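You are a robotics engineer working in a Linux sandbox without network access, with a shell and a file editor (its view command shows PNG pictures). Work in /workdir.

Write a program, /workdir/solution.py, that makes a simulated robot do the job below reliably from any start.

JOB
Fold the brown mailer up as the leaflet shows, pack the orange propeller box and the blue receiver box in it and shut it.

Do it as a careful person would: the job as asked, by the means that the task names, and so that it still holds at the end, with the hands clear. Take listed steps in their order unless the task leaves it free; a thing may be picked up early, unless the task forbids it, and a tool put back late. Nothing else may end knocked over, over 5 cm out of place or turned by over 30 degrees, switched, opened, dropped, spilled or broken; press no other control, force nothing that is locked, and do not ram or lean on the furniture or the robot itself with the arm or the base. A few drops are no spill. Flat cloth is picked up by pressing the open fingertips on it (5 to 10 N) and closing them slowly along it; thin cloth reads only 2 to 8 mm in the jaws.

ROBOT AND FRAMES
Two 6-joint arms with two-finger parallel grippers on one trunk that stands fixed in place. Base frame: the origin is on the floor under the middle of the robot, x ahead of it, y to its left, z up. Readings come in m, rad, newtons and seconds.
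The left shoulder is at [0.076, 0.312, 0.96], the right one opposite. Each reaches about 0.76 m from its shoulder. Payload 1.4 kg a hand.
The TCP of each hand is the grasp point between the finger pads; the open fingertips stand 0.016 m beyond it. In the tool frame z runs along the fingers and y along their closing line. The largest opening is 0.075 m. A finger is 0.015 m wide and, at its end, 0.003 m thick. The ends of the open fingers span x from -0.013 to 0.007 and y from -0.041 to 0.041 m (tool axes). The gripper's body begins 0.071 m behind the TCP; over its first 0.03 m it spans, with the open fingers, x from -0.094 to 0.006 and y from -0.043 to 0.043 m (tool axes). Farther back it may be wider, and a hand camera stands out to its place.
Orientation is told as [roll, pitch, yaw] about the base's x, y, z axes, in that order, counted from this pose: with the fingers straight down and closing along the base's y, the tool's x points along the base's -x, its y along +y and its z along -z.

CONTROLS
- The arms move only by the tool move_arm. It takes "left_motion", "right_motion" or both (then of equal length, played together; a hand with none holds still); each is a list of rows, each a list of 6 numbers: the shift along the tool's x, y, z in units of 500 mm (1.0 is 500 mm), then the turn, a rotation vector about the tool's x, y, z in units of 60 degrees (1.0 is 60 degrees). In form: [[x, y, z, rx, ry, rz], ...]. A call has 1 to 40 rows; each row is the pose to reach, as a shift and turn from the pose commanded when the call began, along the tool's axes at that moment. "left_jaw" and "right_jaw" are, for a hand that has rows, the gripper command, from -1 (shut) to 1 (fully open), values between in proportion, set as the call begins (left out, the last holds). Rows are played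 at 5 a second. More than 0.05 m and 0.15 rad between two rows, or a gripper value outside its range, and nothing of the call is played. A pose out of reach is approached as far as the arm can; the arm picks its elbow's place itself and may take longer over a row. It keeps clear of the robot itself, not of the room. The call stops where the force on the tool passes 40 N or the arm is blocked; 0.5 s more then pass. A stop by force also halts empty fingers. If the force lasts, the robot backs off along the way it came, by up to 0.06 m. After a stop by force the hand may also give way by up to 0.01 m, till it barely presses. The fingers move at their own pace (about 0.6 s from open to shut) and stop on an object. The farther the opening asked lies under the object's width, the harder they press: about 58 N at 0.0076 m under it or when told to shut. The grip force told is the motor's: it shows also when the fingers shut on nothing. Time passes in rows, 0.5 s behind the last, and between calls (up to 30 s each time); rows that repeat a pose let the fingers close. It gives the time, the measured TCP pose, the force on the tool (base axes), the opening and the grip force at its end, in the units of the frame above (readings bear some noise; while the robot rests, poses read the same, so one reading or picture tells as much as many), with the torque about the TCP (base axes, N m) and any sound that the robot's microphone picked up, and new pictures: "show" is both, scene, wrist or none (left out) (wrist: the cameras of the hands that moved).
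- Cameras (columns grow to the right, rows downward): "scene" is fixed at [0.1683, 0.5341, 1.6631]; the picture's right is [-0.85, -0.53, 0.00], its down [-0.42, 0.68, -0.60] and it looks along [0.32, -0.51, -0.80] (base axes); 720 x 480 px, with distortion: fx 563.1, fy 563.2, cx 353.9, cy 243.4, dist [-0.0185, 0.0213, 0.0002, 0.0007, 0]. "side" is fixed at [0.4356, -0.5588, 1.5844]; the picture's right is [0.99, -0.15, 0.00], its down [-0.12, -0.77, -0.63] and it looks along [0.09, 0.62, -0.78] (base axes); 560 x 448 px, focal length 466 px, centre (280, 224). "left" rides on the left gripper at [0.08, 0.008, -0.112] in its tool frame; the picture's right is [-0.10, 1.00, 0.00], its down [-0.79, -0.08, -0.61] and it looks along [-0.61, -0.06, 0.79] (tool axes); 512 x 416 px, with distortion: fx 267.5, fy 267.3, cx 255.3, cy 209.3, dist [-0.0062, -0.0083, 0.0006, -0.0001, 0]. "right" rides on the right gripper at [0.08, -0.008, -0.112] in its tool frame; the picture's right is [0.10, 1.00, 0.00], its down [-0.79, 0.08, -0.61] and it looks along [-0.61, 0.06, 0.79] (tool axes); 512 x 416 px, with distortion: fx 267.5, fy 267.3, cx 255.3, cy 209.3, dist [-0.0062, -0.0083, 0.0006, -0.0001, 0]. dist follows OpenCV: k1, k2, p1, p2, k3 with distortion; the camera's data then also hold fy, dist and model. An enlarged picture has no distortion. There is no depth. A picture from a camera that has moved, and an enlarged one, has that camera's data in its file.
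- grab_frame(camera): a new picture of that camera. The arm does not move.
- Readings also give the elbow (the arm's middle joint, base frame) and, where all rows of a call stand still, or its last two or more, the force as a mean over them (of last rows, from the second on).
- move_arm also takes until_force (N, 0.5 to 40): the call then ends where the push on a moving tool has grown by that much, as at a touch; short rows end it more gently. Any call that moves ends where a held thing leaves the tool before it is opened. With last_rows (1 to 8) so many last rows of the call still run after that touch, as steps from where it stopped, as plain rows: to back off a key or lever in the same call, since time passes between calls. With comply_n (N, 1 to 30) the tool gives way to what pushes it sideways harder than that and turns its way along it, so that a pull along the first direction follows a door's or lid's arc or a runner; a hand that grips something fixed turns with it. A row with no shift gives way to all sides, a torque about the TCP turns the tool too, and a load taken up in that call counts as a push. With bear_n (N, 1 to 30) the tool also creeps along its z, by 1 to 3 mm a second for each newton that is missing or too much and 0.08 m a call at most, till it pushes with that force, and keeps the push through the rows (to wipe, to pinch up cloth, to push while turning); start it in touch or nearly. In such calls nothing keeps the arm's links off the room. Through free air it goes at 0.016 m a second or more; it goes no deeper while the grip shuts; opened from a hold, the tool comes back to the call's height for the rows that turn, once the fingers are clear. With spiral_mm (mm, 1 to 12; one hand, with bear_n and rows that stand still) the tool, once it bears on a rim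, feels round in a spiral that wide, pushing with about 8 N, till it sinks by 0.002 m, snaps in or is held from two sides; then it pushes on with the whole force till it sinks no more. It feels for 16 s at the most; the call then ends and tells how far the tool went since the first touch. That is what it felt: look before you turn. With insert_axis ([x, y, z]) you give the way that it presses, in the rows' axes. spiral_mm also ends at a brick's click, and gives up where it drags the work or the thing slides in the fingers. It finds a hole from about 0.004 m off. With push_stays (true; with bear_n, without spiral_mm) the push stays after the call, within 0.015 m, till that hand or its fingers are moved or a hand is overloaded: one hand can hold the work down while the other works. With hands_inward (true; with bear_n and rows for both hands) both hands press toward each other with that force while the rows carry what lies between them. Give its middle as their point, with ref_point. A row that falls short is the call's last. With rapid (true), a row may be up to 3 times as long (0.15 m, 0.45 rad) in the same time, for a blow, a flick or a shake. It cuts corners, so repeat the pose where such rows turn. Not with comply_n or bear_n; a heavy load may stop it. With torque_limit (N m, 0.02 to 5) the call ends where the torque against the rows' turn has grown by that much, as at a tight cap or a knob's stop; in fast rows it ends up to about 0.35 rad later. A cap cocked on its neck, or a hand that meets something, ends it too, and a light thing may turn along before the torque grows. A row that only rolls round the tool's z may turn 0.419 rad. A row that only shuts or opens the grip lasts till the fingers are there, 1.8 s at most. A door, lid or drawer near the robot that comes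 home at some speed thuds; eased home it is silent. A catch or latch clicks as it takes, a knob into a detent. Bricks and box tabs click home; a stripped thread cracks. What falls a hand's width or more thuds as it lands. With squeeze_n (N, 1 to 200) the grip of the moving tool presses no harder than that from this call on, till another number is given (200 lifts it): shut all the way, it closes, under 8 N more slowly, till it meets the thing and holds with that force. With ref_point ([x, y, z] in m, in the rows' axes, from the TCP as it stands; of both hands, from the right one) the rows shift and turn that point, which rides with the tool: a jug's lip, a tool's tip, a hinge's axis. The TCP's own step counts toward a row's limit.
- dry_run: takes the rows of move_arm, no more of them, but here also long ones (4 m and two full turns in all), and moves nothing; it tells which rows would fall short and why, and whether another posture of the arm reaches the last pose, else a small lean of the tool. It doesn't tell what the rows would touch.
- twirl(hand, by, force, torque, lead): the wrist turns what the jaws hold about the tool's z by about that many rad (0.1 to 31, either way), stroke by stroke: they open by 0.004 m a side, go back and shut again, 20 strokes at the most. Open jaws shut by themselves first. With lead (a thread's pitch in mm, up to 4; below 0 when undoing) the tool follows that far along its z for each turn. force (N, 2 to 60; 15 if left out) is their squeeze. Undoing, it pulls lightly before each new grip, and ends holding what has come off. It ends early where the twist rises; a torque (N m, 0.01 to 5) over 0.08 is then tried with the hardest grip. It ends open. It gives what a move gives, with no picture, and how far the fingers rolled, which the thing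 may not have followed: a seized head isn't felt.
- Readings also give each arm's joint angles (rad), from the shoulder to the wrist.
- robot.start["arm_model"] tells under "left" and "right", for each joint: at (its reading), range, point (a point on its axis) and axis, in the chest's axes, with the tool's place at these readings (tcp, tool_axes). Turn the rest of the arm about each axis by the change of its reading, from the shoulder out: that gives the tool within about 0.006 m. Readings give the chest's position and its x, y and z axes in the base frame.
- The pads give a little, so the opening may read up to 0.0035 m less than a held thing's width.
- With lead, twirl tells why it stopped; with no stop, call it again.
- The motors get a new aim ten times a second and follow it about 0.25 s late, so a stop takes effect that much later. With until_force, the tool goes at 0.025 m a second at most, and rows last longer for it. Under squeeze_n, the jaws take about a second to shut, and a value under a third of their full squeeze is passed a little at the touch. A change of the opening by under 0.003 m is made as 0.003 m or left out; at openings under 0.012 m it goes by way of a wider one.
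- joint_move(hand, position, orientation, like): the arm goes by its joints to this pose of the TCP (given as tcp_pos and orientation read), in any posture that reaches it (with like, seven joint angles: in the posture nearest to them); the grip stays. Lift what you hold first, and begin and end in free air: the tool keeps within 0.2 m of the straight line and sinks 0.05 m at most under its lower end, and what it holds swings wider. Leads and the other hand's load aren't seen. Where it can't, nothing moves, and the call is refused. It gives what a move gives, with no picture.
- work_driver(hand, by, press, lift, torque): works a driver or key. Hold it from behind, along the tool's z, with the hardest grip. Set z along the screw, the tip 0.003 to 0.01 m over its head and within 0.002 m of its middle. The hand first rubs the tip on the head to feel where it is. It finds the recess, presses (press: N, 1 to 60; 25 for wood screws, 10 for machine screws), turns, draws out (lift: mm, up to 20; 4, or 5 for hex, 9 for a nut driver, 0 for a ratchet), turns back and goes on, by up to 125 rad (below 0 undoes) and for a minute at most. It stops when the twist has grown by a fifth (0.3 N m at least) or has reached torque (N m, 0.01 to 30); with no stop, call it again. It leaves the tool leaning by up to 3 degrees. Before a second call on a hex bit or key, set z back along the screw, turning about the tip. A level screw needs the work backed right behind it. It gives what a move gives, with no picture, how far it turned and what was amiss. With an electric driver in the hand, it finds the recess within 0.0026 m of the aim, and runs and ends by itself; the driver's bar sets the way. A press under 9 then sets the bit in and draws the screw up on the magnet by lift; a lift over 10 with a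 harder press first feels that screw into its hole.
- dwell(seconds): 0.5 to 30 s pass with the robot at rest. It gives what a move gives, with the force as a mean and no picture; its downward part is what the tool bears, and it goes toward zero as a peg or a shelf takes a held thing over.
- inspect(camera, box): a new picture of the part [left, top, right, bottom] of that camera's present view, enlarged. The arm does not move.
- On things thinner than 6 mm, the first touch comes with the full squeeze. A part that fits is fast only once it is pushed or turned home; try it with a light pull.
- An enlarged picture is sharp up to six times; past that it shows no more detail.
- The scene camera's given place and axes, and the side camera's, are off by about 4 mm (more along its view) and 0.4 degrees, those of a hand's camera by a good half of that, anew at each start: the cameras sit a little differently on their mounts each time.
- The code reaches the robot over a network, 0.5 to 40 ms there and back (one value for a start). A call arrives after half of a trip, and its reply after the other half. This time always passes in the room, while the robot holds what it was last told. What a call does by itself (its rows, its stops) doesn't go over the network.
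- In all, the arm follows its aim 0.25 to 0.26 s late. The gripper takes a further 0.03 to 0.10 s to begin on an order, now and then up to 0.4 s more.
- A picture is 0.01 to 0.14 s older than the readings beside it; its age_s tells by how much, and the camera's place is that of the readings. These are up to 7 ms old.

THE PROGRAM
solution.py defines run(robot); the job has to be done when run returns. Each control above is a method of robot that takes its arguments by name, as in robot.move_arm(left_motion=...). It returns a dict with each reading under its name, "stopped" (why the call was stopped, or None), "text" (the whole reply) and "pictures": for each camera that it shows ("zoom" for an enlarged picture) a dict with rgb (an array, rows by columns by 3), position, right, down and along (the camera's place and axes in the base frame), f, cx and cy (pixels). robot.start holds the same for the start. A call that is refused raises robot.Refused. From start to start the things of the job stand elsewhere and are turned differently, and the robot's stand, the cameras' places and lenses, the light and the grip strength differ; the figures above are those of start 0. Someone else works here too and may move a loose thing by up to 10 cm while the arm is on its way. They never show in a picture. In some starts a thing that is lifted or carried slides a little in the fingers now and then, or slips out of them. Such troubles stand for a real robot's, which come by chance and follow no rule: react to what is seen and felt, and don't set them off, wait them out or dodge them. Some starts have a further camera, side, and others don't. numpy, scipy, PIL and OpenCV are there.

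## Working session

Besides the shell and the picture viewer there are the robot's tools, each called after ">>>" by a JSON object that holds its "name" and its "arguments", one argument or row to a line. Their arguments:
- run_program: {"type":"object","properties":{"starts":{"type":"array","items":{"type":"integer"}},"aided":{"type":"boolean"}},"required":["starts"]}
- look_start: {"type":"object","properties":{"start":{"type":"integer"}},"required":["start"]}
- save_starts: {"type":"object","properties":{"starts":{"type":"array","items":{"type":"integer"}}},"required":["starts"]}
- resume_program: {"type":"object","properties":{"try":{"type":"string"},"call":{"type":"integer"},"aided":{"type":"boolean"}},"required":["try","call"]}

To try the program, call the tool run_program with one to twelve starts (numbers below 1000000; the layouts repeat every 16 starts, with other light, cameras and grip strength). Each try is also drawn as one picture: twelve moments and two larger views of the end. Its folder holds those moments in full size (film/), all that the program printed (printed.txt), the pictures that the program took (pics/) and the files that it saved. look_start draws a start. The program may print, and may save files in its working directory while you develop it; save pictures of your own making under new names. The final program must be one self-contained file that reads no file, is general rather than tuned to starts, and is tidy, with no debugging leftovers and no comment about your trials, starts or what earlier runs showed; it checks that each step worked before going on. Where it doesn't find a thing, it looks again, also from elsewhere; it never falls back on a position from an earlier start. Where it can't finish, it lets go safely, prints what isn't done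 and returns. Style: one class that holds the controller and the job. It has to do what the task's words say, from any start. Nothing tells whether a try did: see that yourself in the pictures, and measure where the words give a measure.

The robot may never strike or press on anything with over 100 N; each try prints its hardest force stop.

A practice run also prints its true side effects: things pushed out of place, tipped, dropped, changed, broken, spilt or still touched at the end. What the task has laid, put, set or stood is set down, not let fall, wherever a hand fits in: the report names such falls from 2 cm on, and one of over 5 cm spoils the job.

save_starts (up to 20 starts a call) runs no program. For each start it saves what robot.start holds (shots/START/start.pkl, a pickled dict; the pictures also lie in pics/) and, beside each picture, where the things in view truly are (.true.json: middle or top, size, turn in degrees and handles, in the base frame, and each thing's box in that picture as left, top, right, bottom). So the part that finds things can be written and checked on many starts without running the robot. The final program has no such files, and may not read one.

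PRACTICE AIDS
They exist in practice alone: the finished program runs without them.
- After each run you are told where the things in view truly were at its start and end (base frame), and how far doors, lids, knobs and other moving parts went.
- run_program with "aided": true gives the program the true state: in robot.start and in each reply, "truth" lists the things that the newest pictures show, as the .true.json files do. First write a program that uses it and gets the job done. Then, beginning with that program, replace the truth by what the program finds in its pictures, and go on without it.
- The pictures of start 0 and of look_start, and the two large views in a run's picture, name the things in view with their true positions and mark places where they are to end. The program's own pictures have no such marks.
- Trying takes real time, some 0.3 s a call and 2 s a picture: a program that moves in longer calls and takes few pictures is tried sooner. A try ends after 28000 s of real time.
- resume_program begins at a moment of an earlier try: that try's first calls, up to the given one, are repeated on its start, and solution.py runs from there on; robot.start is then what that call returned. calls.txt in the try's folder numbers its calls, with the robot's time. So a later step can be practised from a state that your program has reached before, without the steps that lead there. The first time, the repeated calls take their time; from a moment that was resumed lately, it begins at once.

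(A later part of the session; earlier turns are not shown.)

```bash
cd /workdir && cat src/y_job.py && cat src/a_head.py
```

```text
    # ---------------------------------------------------------------- the job

    @staticmethod
    def until(done, trouble, tries=3):
        """Count the tries of a step until its check holds."""
        for attempt in range(tries):
            if done():
                return
            yield attempt
        if not done():
            raise RuntimeError(trouble)

    def prepare(self):
        """Calibrate, and choose the blank's places: crosswise for front and back wall, then with the lid to the far side."""
        for _ in range(3):
            self.find_blank()
            if self.calibrate():
                break
        else:
            raise RuntimeError('the cameras and the arms do not agree')
        middle = np.clip(self.mat[:, 1].mean(), -90, 55)
        lid_side = np.sign(middle + 15 * self.mailer[0, 0])
        place = shift(np.clip(self.mat[0, 0] + 130, 350, 415), lid_side * max(lid_side * middle - 76, -38))
        self.crosswise = place @ turn('z', 90 - 90 * lid_side)
        self.bench = shift(max(405, self.mat[0, 0] + 55), middle) @ turn('z', -90)
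        self.shutting = shift(400, np.clip(middle, -75, -30)) @ turn('z', -93)

    def clear_way(self):
        """Move the boxes aside where they lie within the flat blank's reach."""
        def clearance(name, pose):
            return card.query(apply(pose, BOX_SHEETS[name].points[BOX_SHEETS[name].rows[0]])[:, :2])[0].min()

        def out_of_the_way(name):
            self.locate(name)
            return clearance(name, self.box[name]) > 18

        def merit(spot):
            beside = min(130, np.linalg.norm(spot - self.box[other]))
            outlying = max(0, spot[0, 3] - 520) + max(0, abs(spot[1, 3] - self.mat[:, 1].mean()) - 295)
            across = (spot - self.bench)[1, 3] * (self.box[name] - self.bench)[1, 3] < 0
            way = np.linalg.norm(spot - self.box[name])
            return min(42, clearance(name, spot)) + beside / 2 - outlying / 6 - way / 40 - 100 * across

        places = [*self.places_toward(self.crosswise, [0, 48, 0], 0.999, 12), self.bench]
        card = KDTree(np.vstack([apply(place, points) for place in places for points in (BLANK.points, [[0, 290, 0]])])[:, :2])
        spots = [shift(x, y) for x in np.arange(max(310, self.mat[0, 0] + 45), min(590, self.mat[1, 0] - 40), 15)
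                 for y in np.arange(self.mat[0, 1], self.mat[1, 1], 12)]
        self.locate('blue')
        for name, other in zip(BOXES, reversed(BOXES)):
            for _ in self.until(lambda: out_of_the_way(name), f'the {name} box is in the way', 5):
                self.fetch(name, max(spots, key=merit), range(0, 360, 90 if name == 'blue' else 180), (15, 5, 28, 38))
        self.watch(*SIDE)

    def lift_edge(self, panel, attempt=0):
        """Loosen a flap until a fingertip can get behind its edge; with each attempt that takes more."""
        hand = self.hand_at(panel)
        *manner, out = {'front': (25, 57.2, 15, 24, 90), 'tuck': (0, 52.8, 15, 24, 190)}.get(panel, (-15, 56.1, 20, 30, 130))
        for _ in range(4):
            if self.outline()[list(FLAT).index(panel)][:, 2].max() > 7 + 4 * attempt:
                return
            self.loosen(panel, *manner)
            self.watch(hand, out=out)

    def raise_front(self):
        for attempt in self.until(lambda: self.fold['front'] > 70, 'the front wall is not up', 4):
            if not attempt or not self.placed(self.crosswise, 2.5):
                self.slide_blank(self.crosswise)
            self.lift_edge('front', attempt)
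            self.fold_front()
            self.watch(*SIDE)

    def raise_back(self):
        for attempt in self.until(lambda: self.fold['back'] > 68, 'the back wall is not up', 4):
            self.steer(self.crosswise, 2)
            self.watch(self.hand_at('back'), out=190)
            self.lift_edge('tuck', attempt)
            self.fold_back()
            self.watch(*SIDE, out=100, height=50)

    def fold_ears(self):
        self.steer(self.bench)
        for hand in SIDE:
            self.lift_edge(hand + ' inner')
        for hand in SIDE:
            for wall in ('back', 'front'):
                for _ in self.until(lambda: self.fold[f'{hand} {wall} ear'] > 72, f'the {hand} {wall} ear is not in'):
                    self.hold_floor(OTHER[hand], -20)
                    self.fold_ear(hand, wall)
                    self.watch(hand)

    def raise_sides(self):
        self.steer(self.bench, 3)
        for hand in ('right', 'left'):
            for attempt in self.until(lambda: min(self.fold[hand + ' top'], self.fold[hand + ' outer']) > 22,
                                      f'the {hand} side wall is not up'):
                self.hold_floor(OTHER[hand])
                self.lift_edge(hand + ' inner', attempt)
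                self.raise_side(hand)
                self.watch(hand, out=100)

    def roll_sides(self):
        self.steer(self.bench, 3.5)
        for hand in SIDE:
            for _ in self.until(lambda: self.fold[hand + ' top'] + self.fold[hand + ' inner'] > 165,
                                f'the {hand} wall is not locked', 4):
                self.hold_floor(OTHER[hand])
                for wall in ('front', 'back'):
                    if self.fold[wall] < 83:
                        self.square_wall(hand, wall)
                        self.watch(hand, out=100)
                self.roll_side(hand)
                self.watch(hand, out=100)
        for panel in set(self.doubt) - {'lid', 'tuck', 'left wing', 'right wing'}:
            self.fold[panel] = self.otherwise[panel] = 90.0
            del self.doubt[panel]

    def top_seen(self, name):
        """For each camera, the hands' first, at which of the places within the mailer's walls it sees a box's top."""
        views = self.paint(self.watch(*SIDE), name, on_card=True)
        return np.array([sample(view.colour * view.free, project(view, apply(self.mailer, INSIDE))) > 0.5 for view in views])

    def packed(self, name):
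        return 4 * self.top_seen(name).sum(1).max() > 0.2 * BOXES[name][:2].prod()

    def pack(self):
        for name, y, *manner in (('orange', 6, (0, 180), (15, 5, 28, 36)), ('blue', -20, (-90,), (21, 15, 26), 18)):
            for attempt in self.until(lambda: self.packed(name), f'the {name} box is not packed', 6):
                self.steer(self.bench, 1 if attempt else 2)
                self.locate(name)
                hand = self.fetch(name, self.mailer @ shift(0, y, CARD), *manner)
                if hand and name == 'orange':
                    self.push_back(hand)

    def clear_front(self):
        """See to it that the blue box leaves the tuck flap its room behind the front wall."""
        for _ in range(3):
            top = INSIDE[self.top_seen('blue')[:2].all(0)]
            self.say('blue top %d %s'%(len(top),len(top) and (np.percentile(top[:, 1], 95), np.percentile(top[:, 0], [3, 97]).mean())))
            if len(top) < 30 or np.percentile(top[:, 1], 95) > 1:
                return
            self.draw_off_wall(np.percentile(top[:, 0], [3, 97]).mean())

    def fold_wings(self):
        for hand in ('right', 'left'):
            for _ in self.until(lambda: self.fold[hand + ' wing'] > 82, f'the {hand} wing is not in'):
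                self.steer(self.shutting, 1 if hand == 'right' else 2.5)
                self.stand_by(hand, out=90, height=60)
                self.hold_lid(OTHER[hand])
                self.fold_wing(hand)
                self.free_lid(OTHER[hand])
                self.watch(*SIDE, out=90, height=60)

    def fold_tuck(self):
        for _ in self.until(lambda: self.fold['tuck'] > 48, 'the tuck flap is not folded'):
            self.steer(self.shutting, 2.5)
            self.stand_by('left', out=90, height=60)
            self.hold_lid('right')
            self.bend_tuck('right')
            self.free_lid('right')
            self.watch(*SIDE, out=90, height=60)

    def shut(self):
        for _ in self.until(lambda: self.fold['lid'] > 68, 'the tuck flap is not in'):
            self.steer(self.shutting, 1.3)
            self.stand_by('right', out=130, height=60)
            self.hold('left', self.beside('left', [74, -48, 57], 14, 47), 11)
            self.bow_tuck('right')
            if self.fold['tuck'] > 82 and 20 < self.fingertip_on('right', 'tuck') < 54:
                self.wedge_tuck('right')
            self.draw_back('left')
            self.stand_by('left', out=130, height=60)
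            self.sight_lid('right', self.fold['lid'], self.fold['tuck'] + 10, 9)
            for lid in (48, 71):
                if self.fold['tuck'] > 102:
                    self.swing_lid('right', lid)
            if self.fold['lid'] > 62:
                self.lay_lid('right')
            else:
                self.let_go()
                self.expect('lid', 0.6 * self.fold['lid'], 12)
                self.expect('tuck', 62, 12)
            self.watch(*SIDE)
        for _ in range(3):
            self.press_lid('right')
            self.watch(*SIDE)
            if self.fold['lid'] > 87:
                return
        raise RuntimeError('the lid does not stay shut')

    def recover(self):
        """Find the mailer anew, whatever has become of it."""
        self.doubt = {panel: 20.0 for panel in list(FLAT)[1:] if self.fold[panel] != 90}
        for _ in self.vantages():
            with suppress(InterruptedError):
                self.look(*SIDE, stray=20)
                return self.watch(*SIDE, out=120, height=50)
        raise RuntimeError('the mailer is not to be seen')

    def work_through(self, stage):
        for attempt, self.least_found in enumerate((0.3, 0.3, 0.25, 0.25)):
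            try:
                if attempt:
                    self.let_go()
                if attempt and stage != self.prepare:
                    self.recover()
                return stage()
            except (InterruptedError, self.robot.Refused) as cause:
                self.note('interrupted', cause)
                trouble = cause
        raise RuntimeError(trouble)

    def run(self):
        stages = {self.prepare: 'finding the mailer', self.clear_way: 'making room', self.raise_front: 'the front wall',
                  self.raise_back: 'the back wall', self.fold_ears: 'the ears', self.raise_sides: 'the outer side walls',
                  self.roll_sides: 'the inner side walls', self.pack: 'packing', self.clear_front: 'room for the tuck flap',
                  self.fold_wings: 'the wings', self.fold_tuck: 'the tuck flap', self.shut: 'shutting the lid'}
        try:
            for stage in list(stages):
                self.work_through(stage)
                del stages[stage]
        except RuntimeError as trouble:
            print(f'Stopped, as {trouble}. Not done: {", ".join(stages.values())}.')
            with suppress(InterruptedError, self.robot.Refused):
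                self.let_go()
        with suppress(InterruptedError, self.robot.Refused):
            self.park(*SIDE)
"""Fold the mailer, pack the two boxes and shut it.

Lengths are in mm and angles in degrees, except joint angles (rad). Poses are 4x4 matrices. The world frame is the
robot's base frame lifted to the table top. The mailer frame lies under the middle of the mailer's floor, with X along
its long side and Y toward the lid. A hand's pose is that of the point between its fingertips.
"""
import re
from contextlib import suppress
from itertools import product
from types import SimpleNamespace

import cv2
import numpy as np
from scipy.optimize import least_squares
from scipy.spatial import KDTree
from scipy.spatial.distance import cdist
from scipy.spatial.transform import Rotation

SIDE = {'left': 1, 'right': -1}
OTHER = {'left': 'right', 'right': 'left'}
TABLE_HEIGHT = 740.0
CARD = 1.5
MAT_SIZE = np.array([412, 672])
JOINT_RANGE = np.array([[-2.58, 3.02], [-1.54, 2.06], [0.035, 3.05], [-1.536, 1.536], [0.035, 3.107], [-2.06, 2.06]])
PLAN = np.stack(np.meshgrid(np.arange(130, 830, 4), np.arange(-600, 600, 4), indexing='ij'), -1)
INSIDE = np.mgrid[-78:79:2, -48:49:2, 18:19].reshape(3, -1).T
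SHELF = 172, 155
CLUTTER = {'left': 40, 'right': 70}
FINGER_BALLS = np.array([[-2, 2, -7, 8], [-10, 4, -26, 17], [-22, 6, -50, 26], [-55, 8, -72, 26], [-14, 10, -72, 22]])
FINGER_HULL = np.array([[x, y, z] for z, back, thick in ((2, -10, 5), (-30, -34, 12), (-72, -95, 27))
                        for x in (back, 8) for y in (-2, thick)])
FINGER_APEX = np.array([5.0, 38.8, 0])
BODY_BALLS = np.array([[-80, 24, -96, 26], [-14, 24, -94, 24], [-48, 0, -135, 34], [-48, 0, -185, 36], [40, 0, -129, 14],
                       [82, 6, -130, 22]])


def shift(x=0.0, y=0.0, z=0.0):
    pose = np.eye(4)
    pose[:3, 3] = x, y, z
    return pose


def turn(axis, degrees):
    """Rotation about the axis 'x', 'y' or 'z'."""
    i, j = {'x': (1, 2), 'y': (2, 0), 'z': (0, 1)}[axis]
    pose = np.eye(4)
    pose[i, i] = pose[j, j] = cos(degrees)
    pose[j, i] = sin(degrees)
    pose[i, j] = -pose[j, i]
    return pose


def twist(six):
    """Pose from a shift and a rotation vector in rad."""
    pose = shift(*six[:3])
    pose[:3, :3] = cv2.Rodrigues(np.array(six[3:], float))[0]
    return pose


def untwist(pose):
    return np.r_[pose[:3, 3], Rotation.from_matrix(pose[:3, :3]).as_rotvec()]


def sin(degrees):
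    return np.sin(np.radians(degrees))


def cos(degrees):
    return np.cos(np.radians(degrees))


def wrap(degrees, period=360):
    return (degrees + period / 2) % period - period / 2


def heading(vector):
    return np.degrees(np.arctan2(vector[1], vector[0]))


def apply(pose, points):
    return np.asarray(points, float) @ pose[:3, :3].T + pose[:3, 3]


def hand_pose(point, camera, lean=0.0, tilt=0.0):
    """Fingers down at a point, the camera on the side with that heading. The wrist leans toward the camera's side by
    `lean`; `tilt` swings the fingers along their closing line, toward the heading camera + 90."""
    return shift(*point) @ turn('z', camera) @ turn('x', tilt) @ turn('y', lean) @ turn('x', 180)


inv = np.linalg.inv
```

```bash
cd /workdir && cat src/c_motion.py && cat src/h_shut.py
```

```text
class MailerJob:
    """Controller and job. A step that is cut short raises InterruptedError: its stage is then taken up again from what
    is seen. RuntimeError ends the job."""

    def __init__(self, robot):
        self.robot = robot
        self.reply = robot.start
        self.error = {hand: np.zeros(24) for hand in SIDE}
        self.command = {hand: self.read_pose(hand) for hand in SIDE}
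        self.aim = {hand: self.tip(hand) for hand in SIDE}
        pictures = {camera: make_view(picture) for camera, picture in robot.start['pictures'].items()}
        self.seat = {hand: inv(self.read_pose(hand)) @ pictures[hand].given for hand in SIDE}
        self.fixed = {camera: view for camera, view in pictures.items() if camera not in SIDE}
        self.skew = {camera: np.zeros(6) for camera in pictures}
        self.mat = np.array([[130.0, -600], [830, 600]])
        self.mailer = self.seen_at = self.crosswise = self.bench = self.shutting = shift(400)
        self.fold, self.otherwise, self.doubt = dict(FLAT), dict(FLAT), {}
        self.box = {}
        self.clicks = 0
        self.adrift = set()
        self.least_found = 0.3

    # ---------------------------------------------------------------- arm model

    @staticmethod
    def links(hand, joints):
        """Frames at the shoulder, elbow, forearm's end, wrist and fingertips."""
        side, q = SIDE[hand], np.degrees(joints)
        shoulder = shift(60, 300 * side, 960 - TABLE_HEIGHT) @ turn('z', -side * q[0]) @ shift(20) @ turn('y', q[1])
        elbow = shoulder @ shift(z=264) @ turn('y', q[2])
        forearm = elbow @ shift(-60, 0, 245) @ turn('y', q[3] - 180)
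        wrist = forearm @ shift(z=-74) @ turn('x', side * (q[4] - 90))
        return shoulder, elbow, forearm, wrist, wrist @ turn('z', side * q[5]) @ turn('y', 180) @ shift(44, 0, 182.3)

    @staticmethod
    def solve(hand, pose):
        """Joint angles for a fingertip pose of the ideal arm, and the slack (rad) to its limits."""
        side = SIDE[hand]
        wrist = apply(pose, [-44, 0, -182.3]) - [60, 300 * side, 960 - TABLE_HEIGHT]
        swing = np.arctan2(wrist[1], wrist[0])
        m = turn('z', -np.degrees(swing)) @ pose @ turn('y', 180)
        pitch = np.arctan2(m[0, 2], m[2, 2])
        out, up = np.hypot(*wrist[:2]) - 20 + 74 * np.sin(pitch), wrist[2] + 74 * np.cos(pitch)
        upper, fore = 264, np.hypot(245, 60)
        stretch = (out ** 2 + up ** 2 - upper ** 2 - fore ** 2) / (2 * upper * fore)
        bend = np.arccos(np.clip(stretch, -1, 1))
        q2 = np.arctan2(out, up) - np.arctan2(fore * np.sin(bend), upper + fore * np.cos(bend))
        q3 = bend + np.arctan2(60, 245)
        q = np.array([-side * swing, q2, q3, pitch + np.pi - q2 - q3, np.pi / 2 - side * np.arcsin(np.clip(m[1, 2], -1, 1)),
                      side * np.arctan2(m[1, 0], m[1, 1])])
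        return q, min((q - JOINT_RANGE[:, 0]).min(), (JOINT_RANGE[:, 1] - q).min(), 2 * (0.97 - stretch))

    def weight_torques(self, hand, joints):
        shoulder, elbow, forearm, wrist, tips = self.links(hand, joints)
        pivots = np.array([frame[:3, 3] for frame in (shoulder, elbow, forearm, wrist, wrist)])
        axes = np.array([shoulder[:3, 1]] * 3 + [SIDE[hand] * wrist[:3, 0], SIDE[hand] * wrist[:3, 2]])
        centres = np.array([pivots[:2].mean(0), pivots[1:3].mean(0), pivots[3], pivots[3], apply(tips, [-40, 0, -96])])
        arms = (centres[None] - pivots[:, None]) * np.triu(np.tile([1.5, 1.0, 0.45, 0.4, 0.6], (5, 1)))[..., None]
        arms = arms.sum(1) * 9.8e-3
        return np.r_[0, arms[:, 0] * axes[:, 1] - arms[:, 1] * axes[:, 0]]

    def mount(self, hand, error):
        foot = shift(60, 300 * SIDE[hand], 180)
        return foot @ twist(error[18:24]) @ inv(foot)

    def true_pose(self, hand, read):
        """Where the fingertips are when the motors give this pose. The error holds the joints' offsets and sag, and the
        misalignments of the hand and of the arm's foot."""
        error, joints = self.error[hand], self.solve(hand, read)[0]
        joints = joints + error[:6] + error[6:12] * self.weight_torques(hand, joints)
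        return self.mount(hand, error) @ self.links(hand, joints)[-1] @ twist(error[12:18])

    def joints_for(self, hand, pose):
        """Motor angles that bring the fingertips to a true pose, and the slack to the limits."""
        error = self.error[hand]
        joints, slack = self.solve(hand, inv(self.mount(hand, error)) @ pose @ inv(twist(error[12:18])))
        joints = joints - error[:6] - error[6:12] * self.weight_torques(hand, joints)
        return joints, min(slack, (joints - JOINT_RANGE[:, 0]).min(), (JOINT_RANGE[:, 1] - joints).min())

    # ---------------------------------------------------------------- readings

    def read_pose(self, hand):
        pose = shift(*np.array(self.reply[hand + '_tcp_pos']) * 1000 - [0, 0, TABLE_HEIGHT])
        pose[:3, :3] = Rotation.from_euler('xyz', self.reply[hand + '_orientation']).as_matrix()
        return pose @ turn('y', 180) @ shift(z=16)

    def tip(self, hand):
        return self.true_pose(hand, self.read_pose(hand))

    def opening(self, hand):
        return self.reply[hand + '_grip_width'] * 1000

    def push(self, hand):
        return self.reply[hand + '_force'][2]

    # ---------------------------------------------------------------- motion

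    def play(self, paths, jaws=None, **options):
        """Play a list of true poses for each hand, one a row."""
        count = max(len(path) for path in paths.values())
        paths = {hand: path + path[-1:] * (count - len(path)) for hand, path in paths.items()}
        motions, ends = {}, {}
        for hand, path in paths.items():
            solved = [self.joints_for(hand, pose) for pose in path[:40]]
            if min(slack for _, slack in solved) < -0.04:
                raise InterruptedError(f'the {hand} arm cannot reach')
            reads = [self.links(hand, joints)[-1] for joints, _ in solved]
            rows = [untwist(inv(self.command[hand] @ shift(z=-16)) @ read @ shift(z=-16)) for read in reads]
            motions[hand + '_motion'] = (rows / np.repeat([500, np.pi / 3], 3)).tolist()
            if jaws and hand in jaws:
                motions[hand + '_jaw'] = float(np.clip(jaws[hand] / 37.5 - 1, -1, 1))
            ends[hand] = reads[-1], path[len(reads) - 1]
        self.reply = self.robot.move_arm(**motions, **options)
        self.clicks += 'click' in self.reply['text']
        stop, played = self.reply['stopped'], 40
        if stop:
            paths, self.adrift = {hand: paths.get(hand, [self.aim[hand]] * count) for hand in SIDE}, set(SIDE)
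        for hand in paths:
            self.command[hand], self.aim[hand] = (self.read_pose(hand), self.tip(hand)) if stop else ends[hand]
        if stop:
            if 'left the tool' not in stop:
                raise InterruptedError('a hand has met something')
            played = min(count - 1, int(re.search(r'row (\d+)', stop).group(1)))
            paths = {hand: path[:played] + self.line(self.aim[hand], [path[played]], 20) + path[played + 1:]
                     for hand, path in paths.items()}
        if played < count:
            self.play({hand: path[played:] for hand, path in paths.items()}, jaws, **options)

    def resync(self, hand):
        """In free air, put the robot's commanded pose back to one that is known here. After a stop it is not."""
        self.adrift.discard(hand)
        self.command[hand], self.aim[hand] = self.read_pose(hand), self.tip(hand)
        self.reply = self.robot.joint_move(hand=hand, position=self.reply[hand + '_tcp_pos'],
                                           orientation=self.reply[hand + '_orientation'], like=self.reply[hand + '_joint angles'])

    def line(self, start, poses, pace):
        """Rows along straight pieces through the poses, at most `pace` mm apart."""
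        rows = []
        for end in poses:
            way, swing = end[:3, 3] - start[:3, 3], untwist(inv(start) @ end)[3:]
            count = int(max(np.linalg.norm(way) / pace, np.linalg.norm(swing) / min(0.12, pace / 100)) + 0.999) or 1
            rows += [shift(*way * k) @ start @ twist([0, 0, 0, *swing * k]) for k in np.arange(1, count + 1) / count]
            start = end
        return rows

    def glide(self, ways, pace=20, rest=1, jaws=None, **options):
        """Move each hand along straight pieces through its poses, then let it rest for some rows."""
        rows = {hand: self.line(self.aim[hand], poses, pace) for hand, poses in ways.items()}
        self.play({hand: path + path[-1:] * rest for hand, path in rows.items()}, jaws, **options)

    def move(self, hand, *poses, jaw=None, **options):
        self.glide({hand: poses or [self.aim[hand]]}, jaws=None if jaw is None else {hand: jaw}, **options)

    def rise(self, hand, height, **options):
        self.move(hand, shift(z=height) @ self.aim[hand], **options)

    def balls(self, hand, pose, width):
        """Centres and radii of balls that cover the hand and the forearm."""
        _, elbow, forearm, *_ = self.links(hand, self.solve(hand, pose)[0])
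        half = np.vstack([FINGER_BALLS + [0, width / 2, 0, 0], BODY_BALLS])
        both = np.vstack([half, half * [1, -1, 1, 1]])
        arm = [apply(forearm, [60, 0, -74]), forearm[:3, 3], *apply(elbow, [[-60, 0, z] for z in (180, 120, 60)])]
        return np.vstack([np.c_[apply(pose, both[:, :3]), both[:, 3]], np.c_[arm, [42, 52, 38, 38, 38]]])

    def upper_arm(self, hand, pose):
        shoulder, elbow, *_ = self.links(hand, self.solve(hand, pose)[0])
        return np.c_[np.linspace(shoulder[:3, 3], elbow[:3, 3], 6), np.full(6, 48)]

    def body_gap(self, hand, pose, balls):
        """How far a hand's balls keep from the robot's own shelf and from its upper arm."""
        shelf = np.maximum(balls[:, 0] - SHELF[0], balls[:, 2] - SHELF[1]) - balls[:, 3]
        return min(shelf.min(), self.apart(balls[:-5], self.upper_arm(hand, pose)))

    def reachable(self, hand, poses):
        """The least slack along the poses; negative also where the hand would come near the robot itself."""
        return min(min(self.joints_for(hand, pose)[1], self.body_gap(hand, pose, self.balls(hand, pose, 20)) / 100 - 0.08)
                   for pose in poses)

    def obstacles(self, hands):
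        """Balls that cover the raised card and those hands."""
        card = np.vstack([np.vstack([outline, (outline[::2] + outline.mean(0)) / 2]) for outline in self.outline()])
        card = card[card[:, 2] > 15]
        return np.vstack([np.c_[card, np.full(len(card), 4)], [[0, 0, -999, 0]],
                          *[self.balls(hand, self.aim[hand], self.opening(hand)) for hand in hands]])

    @staticmethod
    def apart(balls, others):
        return (cdist(balls[:, :3], others[:, :3]) - balls[:, 3:] - others[:, 3]).min()

    def gap(self, hand, pose, width, obstacles):
        balls = self.balls(hand, pose, width)
        leaflet = max(560, self.mat[1, 0] - 65) + 0.5 * balls[:, 2] - balls[:, 0] - balls[:, 3]
        return min(self.apart(balls, obstacles), self.body_gap(hand, pose, balls), (balls[:, 2] - balls[:, 3]).min() - 20,
                   leaflet.min() + 10, self.clutter_gap(balls))

    def clutter_gap(self, balls):
        """How far the balls keep from the low things that lie beside the mat."""
        inward = np.minimum(balls[:, 1] - self.mat[0, 1], self.mat[1, 1] - balls[:, 1])
        return (np.maximum(inward + 60, balls[:, 2] - 45) - balls[:, 3]).min()

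    def swing(self, hand, *stops):
        """Poses along straight pieces between the stops, turning the way that the joints allow."""
        for start, end in zip(stops, stops[1:]):
            first, last = self.joints_for(hand, start)[0], self.joints_for(hand, end)[0]
            for k in np.linspace(0, 1, 2 + int(np.abs(last - first).max() / 0.08))[1:-1]:
                pose = self.true_pose(hand, self.links(hand, first + k * (last - first))[-1])
                pose[:3, 3] = start[:3, 3] + k * (end[:3, 3] - start[:3, 3])
                yield pose
            yield end

    def route(self, hand, goal, width, obstacles):
        """The rows of the freest of several ways to the goal: up, over and down, slowing at the end."""
        def cost(rows):
            slack = min(self.joints_for(hand, pose)[1] for pose in rows)
            nearness = sum(max(0, 30 - self.gap(hand, pose, width, obstacles)) ** 2 / 20 for pose in rows)
            return len(rows) + 1e6 * max(0, -slack) + nearness

        def lifted(pose, height):
            return max((shift(z=k * max(0, height - pose[2, 3])) @ pose for k in (1, 0.6, 0.3, 0)),
                       key=lambda stop: min(0.02, self.joints_for(hand, stop)[1]))

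        best = np.inf, None
        for via in ([], [hand_pose([320, self.mailer[1, 3] + 150 * SIDE[hand], 140], 150 * SIDE[hand], 15)], [self.parked(hand)]):
            for height in (70, 110, 150, 200):
                stops = [lifted(pose, height) for pose in (self.aim[hand], *via, goal)]
                rows = self.line(self.aim[hand], [stops[0], *self.swing(hand, *stops), goal], 35)
                best = min(best, (cost(rows), rows), key=lambda choice: choice[0])
            if best[0] < 150:
                break
        return best[1][:-1] + self.line(best[1][-2], [goal], 12)

    def travel(self, goals, jaws=None):
        """Bring the hands to their goals through free air. One that bears on the mailer's floor first rises out of it."""
        for hand in goals:
            if self.aim[hand][2, 3] < 10:
                self.rise(hand, 75 - self.aim[hand][2, 3], rest=0)
            if hand in self.adrift:
                self.resync(hand)
        obstacles = self.obstacles([hand for hand in SIDE if hand not in goals])
        routes = {hand: self.route(hand, goal, (jaws or {}).get(hand, self.opening(hand)), obstacles)
                  for hand, goal in goals.items()}
        self.play({hand: rows + rows[-1:] for hand, rows in routes.items()}, jaws, squeeze_n=200)
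        if any(np.linalg.norm((self.tip(hand) - goal)[:3, 3]) > 22 for hand, goal in goals.items()):
            for hand in goals:
                self.resync(hand)
            raise InterruptedError('an arm has halted on its way')

    def parked(self, hand):
        return hand_pose([300, 330 * SIDE[hand], 170], 150 * SIDE[hand], 10)

    def at(self, point, camera, lean=0.0, tilt=0.0):
        """A hand pose given in the mailer frame."""
        return self.mailer @ hand_pose(point, camera, lean, tilt)

    def press(self, hand, force, depth=28):
        """Lower a hand until it bears on something with that force."""
        def bearing():
            return self.tip(hand)[2, 3] - self.aim[hand][2, 3] > 2.2 or self.push(hand) > 26

        lowest = self.aim[hand][2, 3] - depth
        while self.aim[hand][2, 3] > lowest and not (bearing() and self.push(hand) > force - 1.5):
            self.rise(hand, -np.clip((force - self.push(hand)) / 4, 1, 3), rest=0)
        if not bearing():
            raise InterruptedError('a hand has found nothing to bear on')

    def draw_back(self, hand):
        """Draw a hand back along its fingers from whatever it touches, as far as the arm reaches."""
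        ends = [shift(z=up) @ self.tip(hand) @ shift(z=-back) for up, back in ((10, 80), (10, 50), (0, 30), (0, 0))]
        self.move(hand, shift(z=2) @ self.tip(hand), max(ends, key=lambda end: min(0.02, self.reachable(hand, [end]))))

    def let_go(self):
        for hand in SIDE:
            self.move(hand, self.tip(hand), jaw=min(75, self.opening(hand) + 10), rest=3, squeeze_n=200)
            self.draw_back(hand)

    # ---------------------------------------------------------------- shutting

    def on_tuck(self, hand, lid, tuck, tilt, along=36):
        point = apply(panel_frames({**self.fold, 'lid': lid, 'tuck': tuck})['tuck'], [-SIDE[hand] * 18, 207.7 + along, 0])
        return self.at(point, 90 + 90 * SIDE[hand], 44, -SIDE[hand] * tilt)

    def hold_lid(self, hand):
        """Pinch the tuck flap, stand the lid nearly upright and bear on it. The open fingers first bring the flap into line
        with themselves by the lid's slack, or the pinch would drag the mailer."""
        lid, tuck = self.fold['lid'], self.fold['tuck']
        tilt = max(np.maximum(np.linspace(min(15, tuck), 15, 4), lid + tuck),
                   key=lambda tilt: min(0.15, self.reachable(hand, [shift(z=40) @ self.on_tuck(hand, lid, tuck, tilt)])))
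        start = self.on_tuck(hand, lid, tuck, tilt)
        self.travel({hand: shift(z=40) @ start}, {hand: 50})
        self.move(hand, start, self.on_tuck(hand, tilt - tuck, tuck, tilt), pace=10)
        self.move(hand, jaw=0, rest=6, squeeze_n=50)
        self.say('pinched',hand[0],['lid','tuck'],((0,60,110),130))
        steps = np.linspace([tilt - tuck, tilt], [-4, max(28, tilt)], 5)
        self.move(hand, *[shift(z=-2.5) @ self.on_tuck(hand, lid, tilt - lid, tilt) for lid, tilt in steps], pace=6)
        self.say('stood',hand[0],['lid','tuck'],((0,60,110),130))
        self.press(hand, 9, 12)
        self.say('borne',hand[0],['lid','tuck'],((0,60,110),130))
        self.expect('lid', -6, 8)
        self.expect('tuck', max(28, tilt) + 8, 10)
        self.look(OTHER[hand])

    def fold_wing(self, hand):
        """Sweep a wing so far in that it springs back no farther than square, or it would land on the side wall."""
        wing, last = hand + ' wing', 157

        def pose(angle, behind=6):
            x, y, z = apply(panel_frames({**self.fold, wing: angle})[wing], [-SIDE[hand] * 116, 165, -behind])
            return self.beside(hand, [abs(x), y, z], np.interp(angle, [0, 70, 150], [14, 28, 32]), 48)

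        first = self.fold[wing] - 3
        start = pose(first, 22)
        self.travel({hand: start @ shift(z=-40)}, {hand: 0})
        P=[wing,'lid','tuck']; Z=((0,60,110),130)
        self.move(hand, start, *map(pose, np.linspace(first, last, 18)), pace=8, rest=2)
        self.robot.dwell(seconds=8)
        self.move(hand, *map(pose, np.linspace(last, 60, 10)), pose(60) @ shift(z=-50), pace=10)
        self.say('wing off','',P,Z)
        self.expect(wing, 88, 35)

    def free_lid(self, hand):
        self.move(hand, shift(z=1) @ self.tip(hand), jaw=50, rest=4, squeeze_n=200)
        self.move(hand, shift(z=15) @ self.aim[hand] @ shift(z=-40))
        self.expect('lid', min(-17, self.fold['lid']), 9)
        self.expect('tuck', self.fold['tuck'], 12)

    def bend_tuck(self, hand):
        """Turn the pinched tuck flap down against the lid."""
        lid, tilt = self.fold['lid'], self.fold['lid'] + self.fold['tuck']
        steps = [(lid + k * (-25 - lid), tilt + k * (72 - tilt)) for k in np.linspace(0, 1, 12)]
        self.move(hand, *[shift(z=-4) @ self.on_tuck(hand, lid, tilt - lid, tilt) for lid, tilt in steps], pace=7)
        self.say('bent',hand[0],['lid','tuck'],((0,60,110),130))
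        self.robot.dwell(seconds=5)
        self.move(hand, *[shift(z=-2) @ self.on_tuck(hand, -22, tilt + 22, tilt) for tilt in (66, 58, 50, 42)], pace=7)
        self.expect('lid', -23, 8)
        self.expect('tuck', 56, 12)

    def astride(self, hand, along, lid, tuck, tilt, width, clear=2.5):
        """A hand whose fingers straddle the tuck flap's crease. The front fingertip is on the flap, `along` from the crease,
        or, where that is negative, the rear one is on the lid."""
        frame = panel_frames({**self.fold, 'lid': lid, 'tuck': tuck})['tuck' if along > 0 else 'lid']
        middle = apply(frame, [0, 207.7 + along, -clear]) + np.sign(along) * width / 2 * np.array([0, cos(tilt), sin(tilt)])
        return self.at(middle, 90 + 90 * SIDE[hand], 19, -SIDE[hand] * tilt)

    def bow_tuck(self, hand):
        """Bow the tuck flap down under the front fingertip. The lid leans forward meanwhile as far as its spring lets it."""
        P=['lid','tuck']; Z=((0,20,90),130)
        lid, tuck = self.fold['lid'], self.fold['tuck']
        start = self.astride(hand, 43, lid, tuck, 15, 60, 14)
        keys = np.maximum([[lid, tuck, 15], [10, 60, 12], [22, 76, 6], [27, 92, -2], [26, 106, -10]], [lid, tuck, -10])
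        self.travel({hand: shift(z=20) @ start}, {hand: 60})
        way = [self.astride(hand, 43, *angles, 60) for pair in zip(keys, keys[1:]) for angles in np.linspace(*pair, 5)]
        self.move(hand, start, *way, pace=7, rest=2)
        self.say('bow',hand[0],P,Z)
        self.sight_lid(hand, keys[-1, 0] + 2, 102, 10, shaded=0.09)

    def wedge_tuck(self, hand, goal=116):
        """Take the bowed flap and the lid between the fingers as a wedge. The flap is bent no farther than it must be to pass
        the front wall, for only its spring keeps the lid shut."""
        P=['lid','tuck']; Z=((0,20,90),130)
        lid, tuck, along = self.fold['lid'], self.fold['tuck'], self.fingertip_on(hand, 'tuck')
        self.say('along %.0f'%along)
        offset = shift(*self.aim[hand][:3, 3] - self.astride(hand, along, lid, tuck, -10, 60)[:3, 3])
        for angle, jaw in np.linspace([tuck, 60], [goal, along * sin(goal) / sin(60) + 3], 5)[1:]:
            self.move(hand, offset @ self.astride(hand, along, lid - 2, angle, -10, jaw), jaw=jaw, pace=5)
        self.say('wedged',hand[0],P,Z)

    def sight_lid(self, hand, lid, tuck, doubt, **options):
        self.expect('lid', lid, doubt)
        self.expect('tuck', tuck, doubt)
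        self.look(OTHER[hand], **options)

    def fingertip_on(self, hand, panel):
        """How far beyond the tuck flap's crease the front fingertip lies on the flap, or the rear one on the lid."""
        finger = [0, SIDE[hand] * self.opening(hand) / (2 if panel == 'lid' else -2), 0]
        return apply(inv(self.mailer @ panel_frames(self.fold)[panel]) @ self.tip(hand), finger)[1] - 207.7

    def swing_lid(self, hand, last):
        """Swing the wedged lid about its crease. The wedge tends to creep out of the fingers, so they take it up first."""
        def lid_at(angle):
            return self.mailer @ panel_frames({**self.fold, 'lid': angle})['lid']

        P=['lid','tuck']; Z=((0,20,90),130)
        first, tuck = self.fold['lid'], self.fold['tuck']
        if tuck < 111:
            self.move(hand, jaw=self.opening(hand) - 3 - (111 - tuck) / 2, rest=2)
        grip = inv(lid_at(first)) @ self.aim[hand]
        self.move(hand, *[lid_at(lid) @ shift(y=(first - lid) / 25) @ grip for lid in np.linspace(first, last, 6)], pace=6, rest=2)
        self.say('swung',hand[0],P,Z)
        self.sight_lid(hand, last - 2, max(112, tuck - 4), 8)

    def lay_lid(self, hand):
        """Let the tuck flap go behind the front wall, and lay the lid down with the rear fingertip."""
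        P=['lid','tuck']; Z=((0,20,90),130)
        along, width = self.fingertip_on(hand, 'lid'), self.opening(hand)
        for lid, tilt, wider in ((73, 28, 6), (78, 14, 16), (84, 4, 24), (88, 0, 24)):
            self.move(hand, self.astride(hand, along, lid, 0, tilt, width + wider, 4), jaw=width + wider, pace=6)
            self.say(lid,hand[0],P,Z)
        self.press(hand, 8, 14)
        self.say('flush',hand[0],P,Z)
        self.rise(hand, 45)
        self.say('laid',hand[0],P,Z)
        self.expect('lid', 87, 10, 50)
        self.expect('tuck', 92, 8, 68)

    def press_lid(self, hand):
        P=['lid','tuck']; Z=((0,20,90),130)
        poses = [self.astride(hand, -18, lid, 0, 0, 0) for lid in np.linspace(self.fold['lid'] - 8, 88, 5)]
        self.travel({hand: shift(z=15) @ poses[0]}, {hand: 0})
        self.move(hand, *poses, pace=5)
        self.press(hand, 11, 12)
        self.say('pressed',hand[0],P,Z)
        self.robot.dwell(seconds=10)
        self.rise(hand, 40)
        self.say('off',hand[0],P,Z)
        self.expect('lid', 90, 6, 79)
        self.expect('tuck', 89, 4, 98)
```

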